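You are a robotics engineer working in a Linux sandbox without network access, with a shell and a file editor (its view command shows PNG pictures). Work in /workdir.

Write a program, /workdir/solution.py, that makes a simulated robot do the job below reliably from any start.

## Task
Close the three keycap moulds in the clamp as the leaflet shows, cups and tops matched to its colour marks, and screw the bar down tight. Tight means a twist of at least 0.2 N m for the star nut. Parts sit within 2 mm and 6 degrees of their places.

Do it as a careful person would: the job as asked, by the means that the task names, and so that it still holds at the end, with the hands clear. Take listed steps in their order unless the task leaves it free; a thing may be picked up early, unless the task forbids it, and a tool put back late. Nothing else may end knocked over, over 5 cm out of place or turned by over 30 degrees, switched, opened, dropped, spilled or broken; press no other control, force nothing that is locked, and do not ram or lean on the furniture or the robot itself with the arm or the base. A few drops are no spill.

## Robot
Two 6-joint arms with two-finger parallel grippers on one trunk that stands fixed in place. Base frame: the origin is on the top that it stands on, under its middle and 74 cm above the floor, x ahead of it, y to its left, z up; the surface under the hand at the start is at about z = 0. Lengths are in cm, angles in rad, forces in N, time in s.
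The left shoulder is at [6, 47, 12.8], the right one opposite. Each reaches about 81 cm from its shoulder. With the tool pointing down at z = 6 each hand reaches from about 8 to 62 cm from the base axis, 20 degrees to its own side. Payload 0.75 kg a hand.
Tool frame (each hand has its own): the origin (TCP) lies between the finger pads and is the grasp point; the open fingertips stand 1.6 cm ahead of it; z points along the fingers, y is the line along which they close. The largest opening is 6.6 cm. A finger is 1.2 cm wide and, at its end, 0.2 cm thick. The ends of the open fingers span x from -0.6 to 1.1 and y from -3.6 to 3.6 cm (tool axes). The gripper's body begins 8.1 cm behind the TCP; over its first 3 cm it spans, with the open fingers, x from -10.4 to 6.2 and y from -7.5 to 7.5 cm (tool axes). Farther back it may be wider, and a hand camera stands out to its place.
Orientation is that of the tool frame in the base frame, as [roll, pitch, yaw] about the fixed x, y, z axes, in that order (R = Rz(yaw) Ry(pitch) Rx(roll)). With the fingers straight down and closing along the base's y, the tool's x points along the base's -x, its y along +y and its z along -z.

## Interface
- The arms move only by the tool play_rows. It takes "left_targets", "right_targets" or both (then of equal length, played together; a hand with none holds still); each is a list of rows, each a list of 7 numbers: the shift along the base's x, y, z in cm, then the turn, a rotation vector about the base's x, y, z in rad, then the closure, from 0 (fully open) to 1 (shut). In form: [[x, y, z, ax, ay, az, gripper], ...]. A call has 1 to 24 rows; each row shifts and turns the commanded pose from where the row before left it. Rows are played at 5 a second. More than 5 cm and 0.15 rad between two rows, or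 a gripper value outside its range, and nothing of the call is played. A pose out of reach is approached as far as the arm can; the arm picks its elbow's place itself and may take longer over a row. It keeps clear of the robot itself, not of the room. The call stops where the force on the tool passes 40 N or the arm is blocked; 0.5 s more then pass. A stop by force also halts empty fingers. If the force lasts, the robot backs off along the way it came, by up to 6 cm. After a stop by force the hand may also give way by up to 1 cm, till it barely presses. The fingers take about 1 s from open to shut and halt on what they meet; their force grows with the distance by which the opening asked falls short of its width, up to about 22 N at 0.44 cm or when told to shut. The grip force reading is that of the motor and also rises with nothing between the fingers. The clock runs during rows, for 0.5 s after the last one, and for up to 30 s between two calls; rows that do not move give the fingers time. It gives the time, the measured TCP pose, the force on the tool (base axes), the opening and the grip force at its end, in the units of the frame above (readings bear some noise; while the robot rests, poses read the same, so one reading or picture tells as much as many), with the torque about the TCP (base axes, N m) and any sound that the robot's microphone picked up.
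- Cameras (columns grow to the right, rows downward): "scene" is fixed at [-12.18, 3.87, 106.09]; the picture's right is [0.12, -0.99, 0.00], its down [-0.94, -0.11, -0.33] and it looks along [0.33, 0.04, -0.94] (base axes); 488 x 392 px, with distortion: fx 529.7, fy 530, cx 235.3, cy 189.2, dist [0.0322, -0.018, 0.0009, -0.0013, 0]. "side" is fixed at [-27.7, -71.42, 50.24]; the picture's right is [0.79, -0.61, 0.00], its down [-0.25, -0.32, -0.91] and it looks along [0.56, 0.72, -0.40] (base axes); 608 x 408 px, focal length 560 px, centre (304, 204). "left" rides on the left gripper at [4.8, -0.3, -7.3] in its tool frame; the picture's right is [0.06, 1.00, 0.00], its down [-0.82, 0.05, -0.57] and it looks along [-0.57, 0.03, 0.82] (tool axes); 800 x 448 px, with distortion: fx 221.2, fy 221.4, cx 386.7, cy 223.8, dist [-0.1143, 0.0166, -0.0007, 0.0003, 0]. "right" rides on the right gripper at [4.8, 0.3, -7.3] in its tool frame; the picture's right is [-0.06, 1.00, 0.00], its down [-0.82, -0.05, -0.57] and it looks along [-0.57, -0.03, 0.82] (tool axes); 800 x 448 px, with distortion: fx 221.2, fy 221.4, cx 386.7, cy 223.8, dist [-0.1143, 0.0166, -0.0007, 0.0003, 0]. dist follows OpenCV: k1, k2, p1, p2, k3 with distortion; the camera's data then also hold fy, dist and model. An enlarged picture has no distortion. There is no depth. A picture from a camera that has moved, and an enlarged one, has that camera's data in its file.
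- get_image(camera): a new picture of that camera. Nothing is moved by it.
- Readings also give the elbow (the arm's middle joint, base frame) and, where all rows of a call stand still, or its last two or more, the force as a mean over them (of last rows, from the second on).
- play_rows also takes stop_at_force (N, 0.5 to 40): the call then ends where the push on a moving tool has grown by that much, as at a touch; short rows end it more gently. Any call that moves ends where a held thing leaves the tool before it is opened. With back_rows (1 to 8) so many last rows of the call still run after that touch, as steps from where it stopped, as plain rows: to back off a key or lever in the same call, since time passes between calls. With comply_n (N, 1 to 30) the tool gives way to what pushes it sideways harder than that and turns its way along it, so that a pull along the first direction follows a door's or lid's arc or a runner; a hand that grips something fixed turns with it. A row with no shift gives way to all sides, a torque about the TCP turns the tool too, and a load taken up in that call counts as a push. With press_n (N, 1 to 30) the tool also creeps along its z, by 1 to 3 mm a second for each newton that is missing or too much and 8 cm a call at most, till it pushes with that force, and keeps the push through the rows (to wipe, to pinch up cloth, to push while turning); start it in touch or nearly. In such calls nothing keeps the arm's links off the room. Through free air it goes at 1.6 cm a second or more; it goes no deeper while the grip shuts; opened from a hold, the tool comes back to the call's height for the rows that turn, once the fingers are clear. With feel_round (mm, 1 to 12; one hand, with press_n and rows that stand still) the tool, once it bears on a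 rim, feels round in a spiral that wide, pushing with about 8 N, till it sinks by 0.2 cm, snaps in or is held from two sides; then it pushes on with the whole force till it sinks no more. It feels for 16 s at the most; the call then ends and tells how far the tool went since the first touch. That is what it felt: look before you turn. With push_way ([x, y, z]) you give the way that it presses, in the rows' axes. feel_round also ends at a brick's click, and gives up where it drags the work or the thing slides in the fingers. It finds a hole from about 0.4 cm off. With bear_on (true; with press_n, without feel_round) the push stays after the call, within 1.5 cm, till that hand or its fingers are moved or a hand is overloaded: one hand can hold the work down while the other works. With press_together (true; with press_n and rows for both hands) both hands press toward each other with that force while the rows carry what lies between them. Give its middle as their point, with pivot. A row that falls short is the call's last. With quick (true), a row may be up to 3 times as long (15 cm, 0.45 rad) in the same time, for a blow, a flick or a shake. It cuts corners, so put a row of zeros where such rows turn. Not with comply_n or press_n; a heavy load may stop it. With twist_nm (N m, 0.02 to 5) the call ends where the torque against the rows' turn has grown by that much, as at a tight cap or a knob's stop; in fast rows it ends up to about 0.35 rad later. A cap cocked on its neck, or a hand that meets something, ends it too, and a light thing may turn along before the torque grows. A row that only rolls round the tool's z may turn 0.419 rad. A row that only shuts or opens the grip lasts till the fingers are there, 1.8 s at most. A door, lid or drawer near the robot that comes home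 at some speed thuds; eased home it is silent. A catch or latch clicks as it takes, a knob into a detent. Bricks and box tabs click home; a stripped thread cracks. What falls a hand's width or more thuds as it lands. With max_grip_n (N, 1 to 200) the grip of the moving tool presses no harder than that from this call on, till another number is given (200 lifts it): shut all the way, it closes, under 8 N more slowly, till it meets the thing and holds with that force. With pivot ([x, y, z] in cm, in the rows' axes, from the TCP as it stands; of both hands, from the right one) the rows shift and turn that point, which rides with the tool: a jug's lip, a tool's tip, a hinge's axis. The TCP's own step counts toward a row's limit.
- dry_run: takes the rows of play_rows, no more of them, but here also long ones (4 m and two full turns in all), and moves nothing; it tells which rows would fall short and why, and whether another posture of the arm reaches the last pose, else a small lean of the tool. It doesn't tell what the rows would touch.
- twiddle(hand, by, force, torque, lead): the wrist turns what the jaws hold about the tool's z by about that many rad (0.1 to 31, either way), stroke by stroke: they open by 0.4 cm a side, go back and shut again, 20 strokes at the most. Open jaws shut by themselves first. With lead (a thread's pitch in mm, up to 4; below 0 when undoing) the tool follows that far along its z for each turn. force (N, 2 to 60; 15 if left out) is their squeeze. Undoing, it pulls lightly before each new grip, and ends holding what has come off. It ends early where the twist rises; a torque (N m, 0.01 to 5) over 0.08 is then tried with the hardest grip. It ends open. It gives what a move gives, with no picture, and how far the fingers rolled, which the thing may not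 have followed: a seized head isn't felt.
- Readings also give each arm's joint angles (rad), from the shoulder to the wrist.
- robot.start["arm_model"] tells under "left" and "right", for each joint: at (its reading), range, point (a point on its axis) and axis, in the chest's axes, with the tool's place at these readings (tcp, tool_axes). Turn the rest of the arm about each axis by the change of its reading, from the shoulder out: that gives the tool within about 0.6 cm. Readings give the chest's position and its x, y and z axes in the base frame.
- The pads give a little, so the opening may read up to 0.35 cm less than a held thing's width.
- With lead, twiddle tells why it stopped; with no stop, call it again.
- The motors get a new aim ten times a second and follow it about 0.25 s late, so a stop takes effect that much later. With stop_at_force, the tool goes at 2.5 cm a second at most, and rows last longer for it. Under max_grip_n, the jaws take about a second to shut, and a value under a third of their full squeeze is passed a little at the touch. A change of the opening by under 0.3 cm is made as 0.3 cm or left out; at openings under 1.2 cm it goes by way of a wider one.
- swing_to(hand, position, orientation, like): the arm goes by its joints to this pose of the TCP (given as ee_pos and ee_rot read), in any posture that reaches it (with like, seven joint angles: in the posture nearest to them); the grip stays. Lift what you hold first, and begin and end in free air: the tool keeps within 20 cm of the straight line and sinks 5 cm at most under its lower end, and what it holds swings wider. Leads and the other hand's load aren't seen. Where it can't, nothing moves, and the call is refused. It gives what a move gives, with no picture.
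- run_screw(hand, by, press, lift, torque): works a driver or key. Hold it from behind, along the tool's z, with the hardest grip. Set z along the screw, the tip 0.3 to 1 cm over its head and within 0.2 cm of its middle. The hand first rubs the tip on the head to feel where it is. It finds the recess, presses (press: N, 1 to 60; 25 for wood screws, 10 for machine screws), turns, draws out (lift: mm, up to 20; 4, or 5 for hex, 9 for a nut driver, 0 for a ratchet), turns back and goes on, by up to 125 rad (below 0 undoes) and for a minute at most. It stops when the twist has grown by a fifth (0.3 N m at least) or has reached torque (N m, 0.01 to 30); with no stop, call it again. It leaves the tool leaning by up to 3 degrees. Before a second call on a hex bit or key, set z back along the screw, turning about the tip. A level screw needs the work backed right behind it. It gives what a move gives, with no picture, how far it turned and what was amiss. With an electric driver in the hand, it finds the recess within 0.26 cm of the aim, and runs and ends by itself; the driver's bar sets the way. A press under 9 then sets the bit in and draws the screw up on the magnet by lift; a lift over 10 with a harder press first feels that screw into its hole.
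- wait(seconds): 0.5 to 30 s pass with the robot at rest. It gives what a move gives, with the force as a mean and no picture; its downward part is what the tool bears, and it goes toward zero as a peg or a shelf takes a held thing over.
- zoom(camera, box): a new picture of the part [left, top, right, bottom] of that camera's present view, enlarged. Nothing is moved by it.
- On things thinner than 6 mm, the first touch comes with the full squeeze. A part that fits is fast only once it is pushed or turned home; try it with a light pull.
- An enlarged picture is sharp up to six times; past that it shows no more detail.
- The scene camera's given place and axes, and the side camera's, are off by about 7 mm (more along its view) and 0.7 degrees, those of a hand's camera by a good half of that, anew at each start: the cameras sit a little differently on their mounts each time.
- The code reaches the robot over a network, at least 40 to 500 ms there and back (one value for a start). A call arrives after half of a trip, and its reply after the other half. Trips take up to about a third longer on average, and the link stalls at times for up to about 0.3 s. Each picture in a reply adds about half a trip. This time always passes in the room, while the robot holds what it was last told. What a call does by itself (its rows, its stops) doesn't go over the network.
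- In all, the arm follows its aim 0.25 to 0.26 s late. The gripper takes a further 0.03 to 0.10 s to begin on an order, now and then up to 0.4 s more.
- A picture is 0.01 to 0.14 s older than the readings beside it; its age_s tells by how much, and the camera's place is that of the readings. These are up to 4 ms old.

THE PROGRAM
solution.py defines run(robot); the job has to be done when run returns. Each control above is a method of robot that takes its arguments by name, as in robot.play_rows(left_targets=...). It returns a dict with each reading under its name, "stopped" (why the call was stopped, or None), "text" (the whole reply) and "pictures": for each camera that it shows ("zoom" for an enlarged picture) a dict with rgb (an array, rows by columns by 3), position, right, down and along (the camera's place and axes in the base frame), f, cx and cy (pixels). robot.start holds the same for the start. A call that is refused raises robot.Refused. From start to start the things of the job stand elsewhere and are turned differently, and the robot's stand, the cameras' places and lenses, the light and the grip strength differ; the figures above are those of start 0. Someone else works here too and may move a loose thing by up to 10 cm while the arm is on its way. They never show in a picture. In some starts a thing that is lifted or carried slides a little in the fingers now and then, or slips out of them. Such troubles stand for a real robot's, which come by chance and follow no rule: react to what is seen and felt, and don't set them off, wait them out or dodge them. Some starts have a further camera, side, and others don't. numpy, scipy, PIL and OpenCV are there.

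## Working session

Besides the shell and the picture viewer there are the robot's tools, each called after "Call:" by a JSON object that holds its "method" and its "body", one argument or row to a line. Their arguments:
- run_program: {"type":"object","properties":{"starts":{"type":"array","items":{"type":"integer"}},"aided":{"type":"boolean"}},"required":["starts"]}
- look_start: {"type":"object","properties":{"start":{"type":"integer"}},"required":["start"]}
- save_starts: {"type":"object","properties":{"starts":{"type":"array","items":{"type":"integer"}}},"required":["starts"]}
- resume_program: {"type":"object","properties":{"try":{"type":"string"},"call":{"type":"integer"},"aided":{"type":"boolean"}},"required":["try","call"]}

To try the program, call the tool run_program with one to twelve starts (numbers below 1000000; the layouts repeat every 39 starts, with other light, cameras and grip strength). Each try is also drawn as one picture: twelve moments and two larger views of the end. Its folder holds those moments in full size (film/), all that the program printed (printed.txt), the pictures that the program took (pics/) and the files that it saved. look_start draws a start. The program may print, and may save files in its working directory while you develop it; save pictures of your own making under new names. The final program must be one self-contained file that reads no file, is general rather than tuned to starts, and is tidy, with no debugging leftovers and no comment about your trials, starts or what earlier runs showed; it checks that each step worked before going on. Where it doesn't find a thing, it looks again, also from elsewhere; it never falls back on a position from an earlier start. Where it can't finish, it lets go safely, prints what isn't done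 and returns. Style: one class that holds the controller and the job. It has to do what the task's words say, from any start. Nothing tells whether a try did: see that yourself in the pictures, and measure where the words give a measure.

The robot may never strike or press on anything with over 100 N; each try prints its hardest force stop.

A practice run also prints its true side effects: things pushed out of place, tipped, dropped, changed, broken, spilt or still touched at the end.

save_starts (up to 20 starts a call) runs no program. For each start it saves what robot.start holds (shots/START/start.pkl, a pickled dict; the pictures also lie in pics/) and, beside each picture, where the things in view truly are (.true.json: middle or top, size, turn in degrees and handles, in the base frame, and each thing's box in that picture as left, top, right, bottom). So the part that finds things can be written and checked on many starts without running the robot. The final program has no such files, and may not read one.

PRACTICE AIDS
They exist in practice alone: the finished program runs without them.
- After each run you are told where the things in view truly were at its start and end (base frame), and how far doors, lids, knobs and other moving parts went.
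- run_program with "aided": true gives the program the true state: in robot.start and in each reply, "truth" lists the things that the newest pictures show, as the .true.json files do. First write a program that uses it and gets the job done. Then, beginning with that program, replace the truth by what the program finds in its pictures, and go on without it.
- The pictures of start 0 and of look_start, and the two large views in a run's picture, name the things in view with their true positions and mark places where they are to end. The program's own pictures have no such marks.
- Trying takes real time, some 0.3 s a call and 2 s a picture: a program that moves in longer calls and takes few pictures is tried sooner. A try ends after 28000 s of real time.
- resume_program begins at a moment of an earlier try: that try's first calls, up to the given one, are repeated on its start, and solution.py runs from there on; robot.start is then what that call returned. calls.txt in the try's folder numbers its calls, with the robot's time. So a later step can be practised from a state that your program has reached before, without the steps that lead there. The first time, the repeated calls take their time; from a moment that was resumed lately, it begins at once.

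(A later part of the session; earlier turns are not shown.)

View /workdir/dev/t.png

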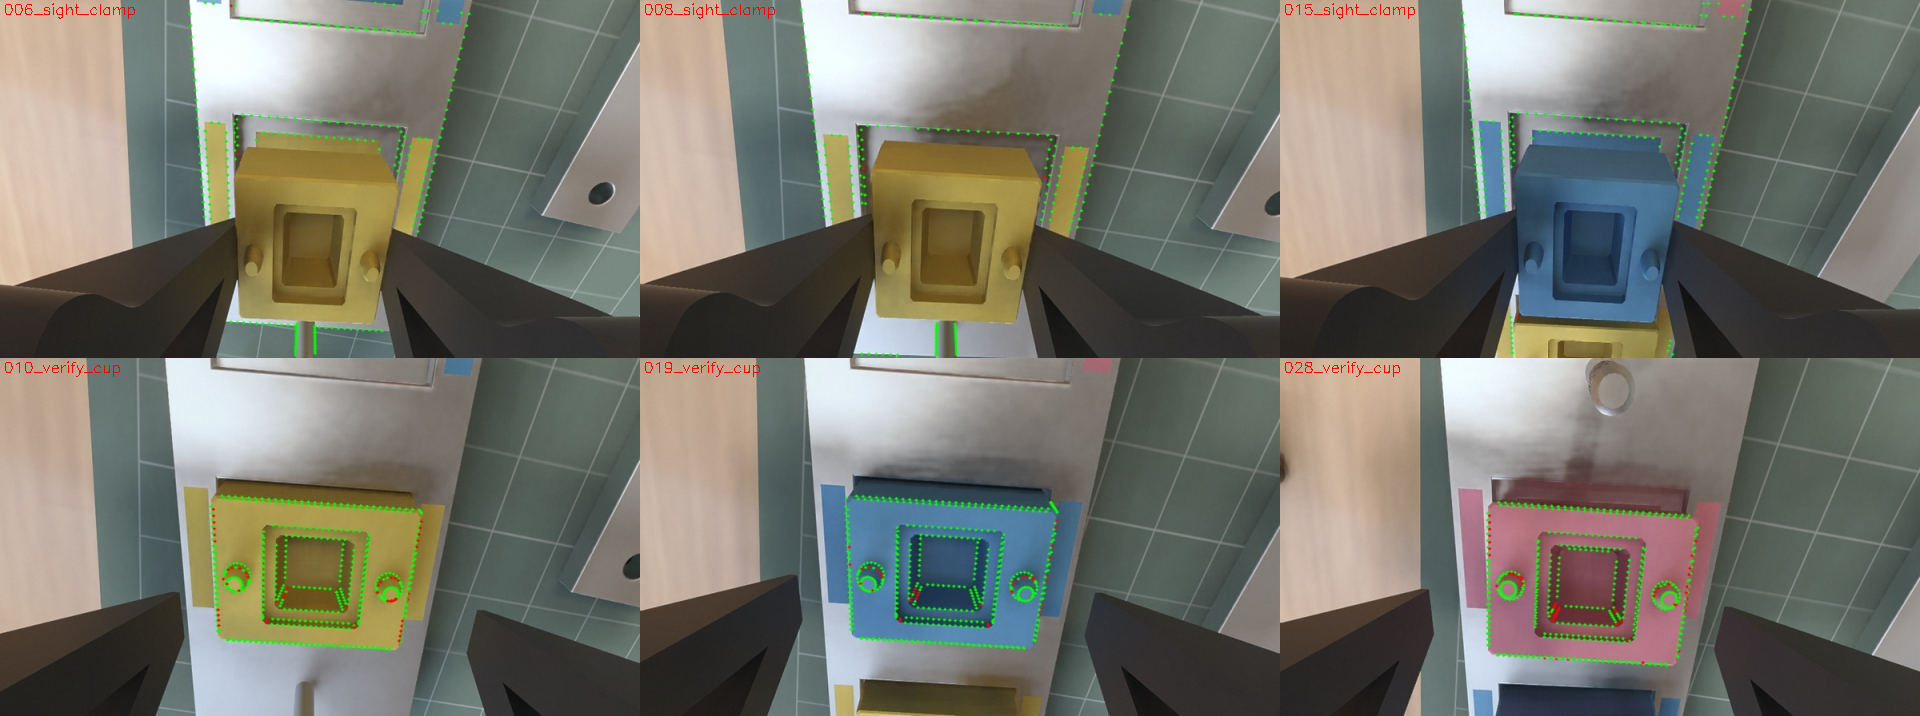

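```bash
cd /workdir && wc -l src/*.py dev/*.py && cat src/a_geometry.py src/b_parts.py
```

```text
  196 src/a_geometry.py
  177 src/b_parts.py
  147 src/c_pictures.py
   82 src/d_finding.py
  464 src/e_job.py
   39 dev/base0.py
   56 dev/devtail.py
   13 dev/draw.py
   20 dev/kin.py
    3 dev/lib.py
   16 dev/stats.py
   17 dev/t_mount.py
   26 dev/t_plan.py
   19 dev/t_spot.py
   13 dev/tile.py
    7 dev/truth.py
   24 dev/x1.py
   19 dev/x2.py
   12 dev/x3.py
 1350 total
"""Closes three keycap moulds in their clamp and screws the pressure bar down.

Lengths are in cm, angles in rad. Poses are 4 x 4 matrices. Every part is known by its shape,
which is laid onto the edges in the cameras' pictures.
"""
from functools import lru_cache
from itertools import combinations, permutations, product
from types import SimpleNamespace as Record

import cv2
import numpy as np
from scipy.spatial import ConvexHull
from scipy.spatial.transform import Rotation


# ---------------------------------------------------------------- poses

def pose(position=(0, 0, 0), rotation=None):
    matrix = np.eye(4)
    matrix[:3, 3] = position
    if rotation is not None:
        matrix[:3, :3] = rotation
    return matrix


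def turn(vector):
    return Rotation.from_rotvec(vector).as_matrix()


def turn_of(matrix):
    return Rotation.from_matrix(matrix[:3, :3]).as_rotvec()


def upright(x=0.0, y=0.0, z=0.0, yaw=0.0):
    cos, sin = np.cos(yaw), np.sin(yaw)
    return np.array([[cos, -sin, 0, x], [sin, cos, 0, y], [0, 0, 1, z], [0, 0, 0, 1]])


def inverse(matrix):
    back = matrix[:3, :3].T
    return pose(-back @ matrix[:3, 3], back)


def carry(matrix, points):
    return np.asarray(points, float) @ matrix[:3, :3].T + matrix[:3, 3]


def yaw_of(matrix):
    return np.arctan2(matrix[1, 0] - matrix[0, 1], matrix[0, 0] + matrix[1, 1])


def tilt_of(matrix):
    return np.arccos(np.clip(matrix[2, 2], -1, 1))


def wrap(angle, period=2 * np.pi):
    return (angle + period / 2) % period - period / 2


def length(vector):
    return float(np.linalg.norm(vector))


def unit(vectors):
    return vectors / np.maximum(np.linalg.norm(vectors, axis=-1, keepdims=True), 1e-9)


def difference(goal, now):
    """The shift and the turn that lead from one pose to another."""
    return np.r_[goal[:3, 3] - now[:3, 3], turn_of(goal @ inverse(now))]


def advanced(matrix, step):
    return pose(matrix[:3, 3] + step[:3], turn(step[3:6]) @ matrix[:3, :3])


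def raised(matrix, height):
    return upright(z=height) @ matrix


# ---------------------------------------------------------------- convex solids, as rows of planes

def hull(corners):
    return np.unique(ConvexHull(corners).equations.round(4), axis=0)


def block(x, y, z):
    return hull(list(product(x, y, z)))


def placed(solids, matrix, grown=0.0):
    back = inverse(matrix)
    return [planes @ back - [0, 0, 0, grown] for planes in solids]


def distance_to(planes, points):
    return (points @ planes[:, :3].T + planes[:, 3]).max(axis=1)


def hidden_by(planes, eye, points):
    """Which of the points the solid hides from the eye."""
    start = planes[:, :3] @ eye + planes[:, 3]
    fall = start - (points @ planes[:, :3].T + planes[:, 3])
    share = start / np.where(abs(fall) < 1e-9, 1e-9, fall)
    enters = np.where(fall >= 0, share, 0).max(axis=1, initial=0)
    leaves = np.where(fall < 0, share, 1).min(axis=1, initial=1)
    return enters < leaves


# ---------------------------------------------------------------- shapes

def loft(levels, at=(0.0, 0.0), corner=0.0, lobes=None, cut=False):
    """A solid (or a cut) through levels of (z, half x, half y); with lobes it is round or a star."""
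    return Record(levels=np.array(levels, float), at=np.array(at, float), corner=corner, lobes=lobes, cut=cut)


def outline(piece, level):
    z, half_x, half_y = level
    if piece.lobes is not None:
        angle = np.linspace(0, 2 * np.pi, 72 if piece.lobes else 20, endpoint=False)
        radius = half_x + piece.lobes * np.cos(6 * angle)
        flat = np.c_[radius * np.cos(angle), radius * np.sin(angle)]
    else:
        quarter = np.array([[half_x, half_y - piece.corner], [half_x - piece.corner, half_y]])
        half = np.vstack([quarter, quarter[::-1] * [-1, 1]])
        flat = np.vstack([half, -half])[::1 if piece.corner else 2]
    return np.c_[flat + piece.at, np.full(len(flat), z)]


def along(start, end, spacing):
    """Points on a straight edge, kept off its ends, each with the edge's direction."""
    start, end = np.array(start, float), np.array(end, float)
    count = int(length(end - start) / spacing)
    share = (np.arange(count)[:, None] + 1) / (count + 1)
    return np.hstack([start + share * (end - start), np.tile(unit(end - start), (count, 1))])


def shape(pieces, spacing, marks=()):
    """The edges and the outer solids of a thing that is made of lofts, with the edges of marks on it."""
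    edges, solids = list(marks), []
    for piece in pieces:
        rings = [outline(piece, level) for level in piece.levels]
        for ring in rings:
            if piece.lobes is None:
                edges += [along(ring[i - 1], ring[i], spacing) for i in range(len(ring))]
            else:
                edges.append(np.hstack([ring, unit(np.roll(ring, -1, axis=0) - np.roll(ring, 1, axis=0))]))
        if piece.lobes is None:
            edges += [along(a, b, spacing) for lower, upper in zip(rings, rings[1:]) for a, b in zip(lower, upper)]
        if len(rings) > 1 and not piece.cut:
            solids.append(hull(np.vstack(rings)[::6 if piece.lobes else 1]))
    return Record(pieces=[p for p in pieces if len(p.levels) > 1], edges=np.vstack(edges), solids=solids, scale=np.ones(3))


def squeezed(form, scale):
    """The shape of a soft thing that is pressed to these shares of its size."""
    return Record(pieces=form.pieces, edges=np.hstack([form.edges[:, :3] * scale, unit(form.edges[:, 3:] * scale)]),
                  solids=[planes / [*scale, 1] for planes in form.solids], scale=np.array(scale))


def inside(form, points):
    solid = np.zeros(len(points), bool)
    for piece in form.pieces:
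        skin = 0.012 if piece.cut else -0.012
        z = piece.levels[:, 0]
        near = np.flatnonzero((points[:, 2] > z[0] - skin) & (points[:, 2] < z[-1] + skin))
        x, y = (points[near, :2] - piece.at).T
        half_x = np.interp(points[near, 2], z, piece.levels[:, 1]) + skin
        if piece.lobes is None:
            half_y = np.interp(points[near, 2], z, piece.levels[:, 2]) + skin
            x, y = abs(x), abs(y)
            hit = (x < half_x) & (y < half_y) & (x + y < half_x + half_y - piece.corner)
        else:
            hit = np.hypot(x, y) < half_x + piece.lobes * np.cos(6 * np.arctan2(y, x))
        solid[near[hit]] = not piece.cut
    return solid


RAY = np.r_[np.arange(0.03, 0.4, 0.05), np.arange(0.4, 3.2, 0.14), np.arange(3.2, 9.0, 0.3)]


def seen_edges(form, eye):
    """The edge points that can be seen from eye (both in the shape's frame), with the flanks of round posts."""
    edges = [form.edges]
    for piece in form.pieces:
        if piece.lobes == 0 and not piece.cut:
            towards = unit(eye[:2] - piece.at)
            (foot, radius, _), (head, _, _) = piece.levels[:2]
            for side in (radius, -radius):
                flank = (piece.at + side * np.array([-towards[1], towards[0]])) * form.scale[:2]
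                edges.append(along((*flank, foot), (*flank, head), 0.1))
    edges = np.vstack(edges)
    rays = edges[:, None, :3] + RAY[:, None] * unit(eye - edges[:, :3])[:, None]
    return edges[~inside(form, rays.reshape(-1, 3) / form.scale).reshape(len(edges), -1).any(axis=1)]


# ---------------------------------------------------------------- the parts and the hand

POCKETS = (-6.0, 0.0, 6.0)
STUDS = (-10.2, 10.2)


def squares(*levels):
    return [(z, half, half) for z, half in levels]


def cross_mark(reach, half, z):
    corners = [(reach, -half), (reach, half), (half, half), (half, reach)]
    return [along(*carry(upright(z=z, yaw=quarter * np.pi / 2), [(*a, 0), (*b, 0)]), 0.035)
            for quarter in range(4) for a, b in zip(corners, corners[1:])]


def clamp_pieces():
    pieces = [loft([(0, 11.5, 3.5), (1.2, 11.5, 3.5)])]
    for x in POCKETS:
        pieces += [loft([(0.62, 1.865, 2.46), (1.2, 1.865, 2.46)], (x, 0), cut=True), loft([(0.62, 1.3, 1.9)], (x, 0)),
                   loft([(1.2, 1.6, 0.3)], (x, 3)), loft([(1.2, 1.6, 0.3)], (x, -3))]
    return pieces + [loft(squares((1.2, 0.3), (6.75, 0.3), (7.0, 0.22)), (x, 0), lobes=0) for x in STUDS]


SHAPES = {
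    'clamp': shape(clamp_pieces(), 0.25),
    'cup': shape([loft([(0.12, 1.8, 2.4), (2.15, 1.8, 2.4), (2.2, 1.75, 2.35)], corner=0.1),
                  loft(squares((1.89, 1.24), (2.2, 1.24)), corner=0.1, cut=True),
                  loft(squares((0.8, 0.747), (1.89, 0.94)), corner=0.1, cut=True)]
                 + [loft(squares((2.2, 0.3), (2.5, 0.3), (2.8, 0.176)), (0, y), lobes=0) for y in (1.84, -1.84)], 0.15),
    'core': shape([loft(squares((0, 0.6), (0.78, 0.74)), corner=0.08),
                   loft(squares((0.78, 1.2), (1.0, 1.2)), corner=0.07),
                   loft(squares((1.0, 0.65), (2.15, 0.65), (2.3, 0.52)), corner=0.07)],
                  0.12, cross_mark(0.19, 0.057, 2.305)),
    'top': shape([loft([(0, 1.8, 2.4), (1.6, 1.8, 2.4)]), loft(squares((0, 0.72), (1.6, 0.71)), cut=True)]
                 + [loft(squares((0, 0.337), (1.6, 0.337)), (0, y), lobes=0, cut=True) for y in (1.84, -1.84)], 0.15),
    'bar': shape([loft([(0, 11.3, 1.5), (1, 11.3, 1.5)])]
                 + [loft(squares((0, 0.37), (1, 0.37)), (x, 0), lobes=0, cut=True) for x in STUDS], 0.25),
    'nut': shape([loft(squares((0.03, 1.3), (1.22, 1.3), (1.3, 1.25)), lobes=0.111),
                  loft(squares((0, 0.335), (1.3, 0.335)), lobes=0, cut=True)], 0.15),
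}


def sort_of(name, **facts):
    edges = SHAPES[name].edges
    return Record(name=name, form=SHAPES[name], radius=np.hypot(edges[:, 0], edges[:, 1]).max(),
                  height=edges[:, 2].max(), **facts)


# period: the turn after which it looks the same; face: the height of its main face; patch: a spot that shows its
# colour; tips: how high the fingertips take it; widths: across its y and its x; seat: its height on what bears it;
# entry: how far above the seat it first meets that.
SORTS = {each.name: each for each in (
    sort_of('clamp', period=np.pi, face=1.2, patch=(3.0, 1.0, 1.2)),
    sort_of('cup', period=np.pi, face=2.2, patch=(1.5, 1.8, 2.2), tips=1.0, widths=(4.8, 3.6), seat=0.62, entry=0.58),
    sort_of('core', period=np.pi / 2, face=1.0, patch=(0.37, 0.37, 2.3), tips=1.25, widths=(1.3,), seat=1.11, entry=1.09),
    sort_of('top', period=np.pi, face=1.6, patch=(1.3, 1.4, 1.6), tips=0.4, widths=(4.8, 3.6), seat=2.2, entry=1.21),
    sort_of('bar', period=np.pi, face=1.0, patch=(5.0, 0.7, 1.0), tips=0.25, widths=(3.0,), seat=4.42, entry=2.58),
    sort_of('nut', period=np.pi / 3, face=1.3, patch=(0.6, 0.6, 1.3), tips=0.35, widths=(2.8,), seat=7.0, entry=0.0))}


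def on_leaflet(across, up):
    """A point on the face of the leaflet, which leans back from the middle of its foot."""
    return across, 0.454 * up, 0.891 * up


LEAFLET = shape([], 0, [along(on_leaflet(-21, up), on_leaflet(21, up), 0.8) for up in (0, 13.8)]
                + [along(on_leaflet(x, 0), on_leaflet(x, 14), 0.5) for x in (-21, -10.1, 0, 10.1, 21)])

WIDEST = 6.6
TIP = 1.6


def finger_corner(gap, side, height, near, outer):
    """A corner of a finger's cross-section, so high above its tip; near is the camera's side."""
    x = 0.843 + 0.191 * height if near else -0.157 - 0.351 * height
    y = 0.18 + 0.452 * height if outer else 0.098 * height
    return x, side * (gap / 2 + y), TIP - height


def finger_outline(gap):
    edges = []
    for side in (1, -1):
        for a, b in (((0, 0, 0), (0, 1, 0)), ((0, 1, 0), (0, 1, 1)), ((0, 0, 0), (3.5, 0, 0)), ((0, 1, 1), (3.5, 1, 1))):
            edges.append(along(finger_corner(gap, side, *a), finger_corner(gap, side, *b), 0.06 if b[0] == 0 else 0.15))
    return shape([], 0, edges)


@lru_cache(maxsize=64)
def finger_solids(gap):
    solids = []
    for side in (1, -1):
        corners = [finger_corner(gap, side, *key) for key in product((0, 6.5), (0, 1), (0, 1))]
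        solids.append(hull(corners + [(x, y, -8.1) for x, y, _ in corners[4:]]))
    return solids


HAND_BODY = [block((-2.5, 2.5), (-7.5, 7.5), (-11.5, -8.1)), block((2, 7), (-2.6, 2.6), (-12, -6.6)),
             block((-13, -2), (-3, 3), (-17, -9)), block((-4.5, 4.5), (-4.5, 4.5), (-24, -11))]


def grip_on(sort, quarter=0, lean=0.0):
    """How the tool stands on a part: turned by quarters and leaning about the line along which it closes."""
    off_axis = 0.0 if sort.name == 'nut' else 0.34
    tool = (upright(z=sort.tips + 0.4 * abs(np.sin(lean)), yaw=quarter * np.pi / 2)
            @ pose(rotation=turn((0, np.pi + lean, 0))) @ pose((-off_axis, 0, -TIP)))
    width = sort.widths[quarter % len(sort.widths)]
    return Record(tool=tool, width=width, opening=min(width + 1.5, WIDEST), lean=lean, quarter=quarter)


# ---------------------------------------------------------------- the arm

WRIST = 20.0
LINKS = (30.6, 30.0)
ROLL_LIMIT = 2.85


def joint_effects(model, angles):
    """How each joint shifts and turns the tool, per rad, at these readings."""
    frame, pivots, axes = np.eye(4), [], []
    for point, axis, change in zip(np.array(model['point']), np.array(model['axis']), np.subtract(angles, model['at'])):
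        if axis.any():
            pivots.append(carry(frame, point))
            axes.append(frame[:3, :3] @ axis)
            rotation = turn(axis * change)
            frame = frame @ pose(point - rotation @ point, rotation)
    return np.vstack([np.cross(axes, carry(frame, model['tcp']) - pivots).T, np.transpose(axes)])


def heading(shoulder, point):
    return np.arctan2(point[1] - shoulder[1], point[0] - shoulder[0])


def stretch(shoulder, tool):
    return length(carry(tool, (0, 0, -WRIST)) - shoulder)


DOWN = pose(rotation=np.diag([-1.0, 1.0, -1.0]))


def roll(shoulder, tool):
    """How far the hand is rolled out of the plane of its arm."""
    return wrap(yaw_of(tool @ DOWN) - heading(shoulder, carry(tool, (0, 0, -WRIST))))


def forearm(shoulder, tool):
    """The pose whose x leads from the wrist to the elbow."""
    wrist = carry(tool, (0, 0, -WRIST))
    span = min(length(wrist - shoulder), sum(LINKS) - 0.1)
    bend = np.arccos(np.clip((span ** 2 + LINKS[1] ** 2 - LINKS[0] ** 2) / (2 * span * LINKS[1]), -1, 1))
    slope = bend + np.arcsin(np.clip((shoulder[2] - wrist[2]) / span, -1, 1))
    return upright(*wrist, heading(wrist, shoulder)) @ pose(rotation=turn((0, -slope, 0)))


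FOREARM = [block((-3, LINKS[1]), (-4, 4), (-4, 4))]


def sweep_between(shoulder, start, end, step=3.0, swing=0.13):
    """Poses on the straight way between two, rolling the way round that the wrist allows."""
    rolls = roll(shoulder, start), roll(shoulder, end)
    leans = [turn_of(upright(yaw=-yaw_of(each @ DOWN)) @ each @ DOWN) for each in (start, end)]
    headings = [heading(shoulder, carry(each, (0, 0, -WRIST))) for each in (start, end)]
    yaw = rolls[1] - rolls[0] + wrap(headings[1] - headings[0])
    count = int(max(length(end[:3, 3] - start[:3, 3]) / step, (abs(yaw) + length(leans[1] - leans[0])) / swing)) + 1
    poses = []
    for share in np.arange(1, count + 1) / count:
        tilted = pose(rotation=turn(leans[0] + share * (leans[1] - leans[0]))) @ DOWN
        position = start[:3, 3] + share * (end[:3, 3] - start[:3, 3])
        poses.append(upright(*position, yaw_of(start @ DOWN) + share * yaw) @ tilted)
    return poses


def post(centre, radius, heights):
    angles = np.arange(0, 2 * np.pi, 1.5 / radius)
    return [(centre[0] + radius * np.cos(a), centre[1] + radius * np.sin(a), z) for a in angles for z in heights]
```

```bash
cd /workdir && cat src/c_pictures.py src/d_finding.py
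```

```text
# ---------------------------------------------------------------- laying shapes onto pictures

def camera_of(picture):
    axes = np.array([picture['right'], picture['down'], picture['along']]).T
    return pose(picture['position'], Rotation.from_matrix(axes).as_matrix())


def view_of(picture):
    """A picture without distortion, with its camera's pose and the solids that stand in the way."""
    rgb = np.asarray(picture['rgb'], np.float32)
    return Record(rgb=rgb, tone=np.log(cv2.GaussianBlur(rgb, (0, 0), 0.8) + 20), f=picture['f'],
                  centre=np.array([picture['cx'], picture['cy']]) - 0.5, camera=camera_of(picture), solids=[])


def project(view, points):
    local = carry(inverse(view.camera), points)
    depth = np.maximum(local[..., 2:], 0.05)
    return view.f * local[..., :2] / depth + view.centre, depth[..., 0]


def in_sight(view, points):
    pixels, depth = project(view, points)
    keep = (depth > 1) & (pixels > 3).all(axis=1) & (pixels < np.array(view.rgb.shape[1::-1]) - 4).all(axis=1)
    for planes in view.solids:
        keep[keep] = ~hidden_by(planes, view.camera[:3, 3], points[keep])
    return keep


def edges_in(view, form, place):
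    """The shape's visible edge points in a view: in the shape's frame, their pixels and normals."""
    edges = seen_edges(form, carry(inverse(place), view.camera[:3, 3]))
    edges = edges[in_sight(view, carry(place, edges[:, :3]))]
    pixels, depth = project(view, carry(place, edges[:, :3]))
    way = project(view, carry(place, edges[:, :3] + 0.01 * edges[:, 3:]))[0] - pixels
    keep = np.linalg.norm(way, axis=1) * depth / view.f > 0.003
    return edges[keep, :3], pixels[keep], unit(way[keep])[:, ::-1] * [1, -1]


def steps_across(view, pixels, normals, reach):
    """Where the colour steps along each normal: the offsets (px) and the strengths (0 where none)."""
    offsets = np.arange(-reach - 1, reach + 2)
    line = pixels[:, None] + offsets[:, None] * normals[:, None]
    profile = 0
    for side in (-2, 0, 2):
        at = (line + side * normals[:, None, ::-1] * [1, -1]).astype(np.float32)
        profile = profile + cv2.remap(view.tone, at, None, cv2.INTER_LINEAR, borderMode=cv2.BORDER_REPLICATE) / 3
    slope = np.linalg.norm(profile[:, 2:] - profile[:, :-2], axis=2)
    before, here, after = slope[:, :-2], slope[:, 1:-1], slope[:, 2:]
    peak = (here >= before) & (here > after)
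    shift = 0.5 * (before - after) / np.minimum(before - 2 * here + after, -1e-6)
    return offsets[2:-2] + np.where(peak, shift, 0), np.where(peak, here ** 2 / (here ** 2 + 0.05 ** 2), 0)


def pick_steps(offsets, strengths, expected, width):
    score = strengths * np.exp(-0.5 * ((offsets - expected[:, None]) / width) ** 2)
    rows, best = np.arange(len(score)), score.argmax(axis=1)
    return offsets[rows, best], strengths[rows, best], score[rows, best]


def fit(views, form, place, slack=0.3, trust=(1.0, 1.0, 1.0, 0.04, 0.04, 0.2)):
    """Moves the shape, from up to slack cm off, onto the pictures' edges. trust: the spread of the given pose."""
    start, prior = place, np.diag(1 / np.square(trust))
    normal, quality, count = prior, 0.0, 0
    for stage in (1.0, 0.6, 0.35, 0.2, 0.0, 0.0):
        found = []
        for view in views:
            points, pixels, normals = edges_in(view, form, place)
            if len(points) > 3:
                scale = view.f / np.median(project(view, carry(place, points))[1])
                width = max(stage * slack * scale, 1.3)
                found.append((view, points, pixels, normals, width,
                              *steps_across(view, pixels, normals, int(2 * width) + 3)))
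        if not found:
            return Record(place=start, quality=0.0, count=0, spread=np.array(trust))
        for _ in range(4):
            normal, pull, scores = prior.copy(), prior @ difference(start, place), []
            for view, points, pixels, normals, width, offsets, strengths in found:
                world = carry(place, points)
                now, depth = project(view, world)
                expected = ((now - pixels) * normals).sum(axis=1)
                offset, strength, score = pick_steps(offsets, strengths, expected, width)
                miss = offset - expected
                weight = strength / (1 + (miss / (0.6 * width)) ** 2) ** 2 / (2.0 * width) ** 2
                tip = -((now - view.centre) * normals).sum(axis=1)
                slope = np.c_[view.f * normals, tip] / depth[:, None] @ view.camera[:3, :3].T
                rows = np.hstack([slope, np.cross(world - place[:3, 3], slope)])
                normal += rows.T @ (rows * weight[:, None])
                pull += rows.T @ (weight * miss)
                scores.append(score)
            place = advanced(place, np.linalg.solve(normal, pull))
            quality, count = np.concatenate(scores).mean(), sum(map(len, scores))
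    return Record(place=place, quality=quality, count=count, spread=np.sqrt(np.diag(np.linalg.inv(normal))))


def edge_maps(tone, shrink):
    """How well the picture, made smaller, shows an edge in each of twelve directions."""
    small = cv2.resize(tone, None, fx=shrink, fy=shrink, interpolation=cv2.INTER_AREA)
    small = cv2.GaussianBlur(small, (0, 0), 0.7)
    dx, dy = (cv2.Sobel(small, cv2.CV_32F, i, 1 - i) / 4 for i in (1, 0))
    xx, xy, yy = (dx * dx).sum(axis=2), (dx * dy).sum(axis=2), (dy * dy).sum(axis=2)
    total = xx + yy + 0.06 ** 2
    maps = []
    for angle in np.arange(12) * np.pi / 12:
        agree = ((xx - yy) * np.cos(2 * angle) + 2 * xy * np.sin(2 * angle)) / total
        agree = np.maximum(agree, 0) ** 2 * (0.6 + 0.4 * total / (total + 0.25 ** 2))
        maps.append(cv2.GaussianBlur(agree.astype(np.float32), (0, 0), 0.8))
    return maps


def sweep(view, form, places, reach, detail=12.0, keep=3, least=20):
    """Tries each of the poses, shifted across the picture by up to reach cm; gives the best few."""
    trials = [(place, *edges_in(view, form, place)[1:]) for place in places]
    trials = [trial for trial in trials if len(trial[1]) >= least]
    if not trials:
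        return []
    scale = view.f / project(view, trials[0][0][:3, 3])[1]
    shrink = min(1.0, detail / scale)
    span = int(reach * scale * shrink) + 1
    pixels = np.vstack([trial[1] for trial in trials])
    low = np.maximum(pixels.min(axis=0) - (span + 4) / shrink, 0).astype(int)
    high = (pixels.max(axis=0) + (span + 4) / shrink).astype(int)
    maps = [np.pad(each, span) for each in edge_maps(view.tone[low[1]:high[1], low[0]:high[0]], shrink)]
    limit = np.array(maps[0].shape[::-1]) - 2 * span - 1
    results = []
    for place, pixels, normals in trials:
        cells = np.clip(np.rint((pixels - low + 0.5) * shrink - 0.5), 0, limit).astype(int)
        bins = np.rint(np.arctan2(normals[:, 1], normals[:, 0]) * 12 / np.pi).astype(int) % 12
        marks = np.unique(np.c_[cells, bins], axis=0)
        total = sum(maps[k][v:v + 2 * span + 1, u:u + 2 * span + 1] for u, v, k in marks) / len(marks)
        v, u = np.unravel_index(total.argmax(), total.shape)
        shift = (np.array([u, v]) - span) / shrink * project(view, place[:3, 3])[1] / view.f
        results.append((total[v, u], pose(place[:3, 3] + view.camera[:3, :2] @ shift, place[:3, :3])))
    results.sort(key=lambda result: -result[0])
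    return [place for _, place in results[:keep]]


def search(view, form, places, reach, trust=(1.0, 1.0, 1.0, 0.04, 0.04, 0.2), keep=3, depths=(0.0,)):
    """The best fit of the shape near any of the poses, which may be nearer or farther by these shares."""
    starts = sweep(view, form, places, reach, keep=keep)
    if len(depths) > 1:
        eye = view.camera[:3, 3]
        places = [pose(start[:3, 3] + share * (start[:3, 3] - eye), start[:3, :3]) for start in starts for share in depths]
        starts = sweep(view, form, places, min(reach, 1.5), keep=keep)
    fits = [fit([view], form, place, 0.2, trust) for place in starts or places[:1]]
    return max(fits, key=lambda each: each.quality, default=Record(place=np.eye(4), quality=0.0, count=0, spread=np.ones(6)))


# ---------------------------------------------------------------- finding things on the table

def stitched(pictures):
    """One picture out of enlarged ones from the same place."""
    f = np.median([picture['f'] for picture in pictures])
    corners = np.vstack([(np.array([[0, 0], p['rgb'].shape[1::-1]]) - [p['cx'], p['cy']]) * f / p['f'] for p in pictures])
    origin, size = corners.min(axis=0), np.ptp(corners, axis=0).astype(int)
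    total, weights = 0, 1e-15
    for picture in pictures:
        scale = f / picture['f']
        shift = -origin - (np.array([picture['cx'], picture['cy']]) - 0.5) * scale - 0.5
        height, width = picture['rgb'].shape[:2]
        weight = np.outer(np.bartlett(height + 2)[1:-1], np.bartlett(width + 2)[1:-1])[..., None] ** 2
        layer = np.dstack([picture['rgb'] * weight, weight]).astype(np.float32)
        layer = cv2.warpAffine(layer, np.c_[scale * np.eye(2), shift], tuple(map(int, size)))
        total, weights = total + layer[..., :3], weights + layer[..., 3:] * 1e0
    return dict(pictures[0], rgb=total / weights, f=f, cx=-origin[0], cy=-origin[1])


def spots_of(view, sort, area, number):
    """The likeliest upright poses of a sort of thing in an area (x from, x to, y from, y to) of the table."""
    detail = 3.0 if sort.radius > 5 else 6.0
    span = int(sort.radius * detail) + 2
    x, y = (np.arange(2 * int(low * detail) - 2 * span, 2 * int(high * detail) + 2 * span) / (2 * detail)
            for low, high in (area[:2], area[2:]))
    grid = np.dstack([*np.meshgrid(x, y), np.full((len(y), len(x)), sort.face)])
    pixels = project(view, grid)[0].astype(np.float32)
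    maps = edge_maps(cv2.remap(view.tone, pixels, None, cv2.INTER_LINEAR, borderMode=cv2.BORDER_REPLICATE), 0.5)
    edges = sort.form.edges[(abs(sort.form.edges[:, 2] - sort.face) < 0.01) & (abs(sort.form.edges[:, 5]) < 0.1)]
    height, width = np.array(maps[0].shape) - 2 * span
    best, yaws = np.zeros((2, height, width), np.float32)
    for yaw in np.arange(0, sort.period, 1.5 / (sort.radius * detail)):
        cells = np.rint(carry(upright(yaw=yaw), edges[:, :3])[:, :2] * detail).astype(int) + span
        bins = np.rint((np.arctan2(edges[:, 4], edges[:, 3]) + yaw) * 12 / np.pi + 6).astype(int) % 12
        marks = np.unique(np.c_[cells, bins], axis=0)
        total = sum(maps[k][v:v + height, u:u + width] for u, v, k in marks) / len(marks)
        yaws[total > best] = yaw
        best = np.maximum(best, total)
    places = []
    for _ in range(number):
        v, u = np.unravel_index(best.argmax(), best.shape)
        places.append(upright(x[2 * (u + span)] + 0.25 / detail, y[2 * (v + span)] + 0.25 / detail, 0, yaws[v, u]))
        cv2.circle(best, (int(u), int(v)), int(2.2 * detail), 0, -1)
    return places


def colour_at(view, points):
    """The brightness and the two tints, all as logarithms, of the view at these points."""
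    pixels = project(view, points)[0].astype(np.float32)
    tones = cv2.remap(view.tone, pixels[None], None, cv2.INTER_LINEAR, borderMode=cv2.BORDER_REPLICATE)[0]
    red, green, blue = np.median(tones, axis=0)
    return np.array([(red + green + blue) / 3, red - green, blue - green])


def colour_of(view, sort, place):
    x, y, z = sort.patch
    return colour_at(view, carry(place, list(product((x, -x), (y, -y), [z]))))


def turned_copies(sort, place, span):
    """The pose, turned about its own upright by up to span either way."""
    step = 0.25 / sort.radius
    count = int(min(span, sort.period / 2) / step + 0.5)
    return [place @ upright(yaw=step * k) for k in sorted(range(-count, count + 1), key=abs)]


def found_in(view, sort, area):
    """The fits of a sort of thing in an area of the table, the best first."""
    fits = []
    for spot in spots_of(view, sort, area, {'core': 36, 'clamp': 3, 'bar': 6}.get(sort.name, 14)):
        places = turned_copies(sort, spot, 1.0 if sort.name == 'core' else 0.0)
        fits.append(search(view, sort.form, places, 1.0, (1, 1, 0.5, 0.025, 0.025, 0.2), keep=2))
    return sorted((each for each in fits if each.quality > 0.6), key=lambda each: -each.quality)


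def leaflet_in(view):
    """The leaflet that stands behind the work, facing the robot."""
    places = [upright(x, y, 0, yaw) for x in (42, 34, 50) for y in range(-24, 49, 12)
              for yaw in np.radians(np.arange(-114, -65, 3))]
    starts = sweep(view, LEAFLET, places, 7, detail=2.0, keep=5, least=120)
    fits = [fit([view], LEAFLET, place, 0.8, (2, 2, 0.5, 0.02, 0.02, 0.1)) for place in starts]
    return max(fits, key=lambda each: each.quality, default=None)
```

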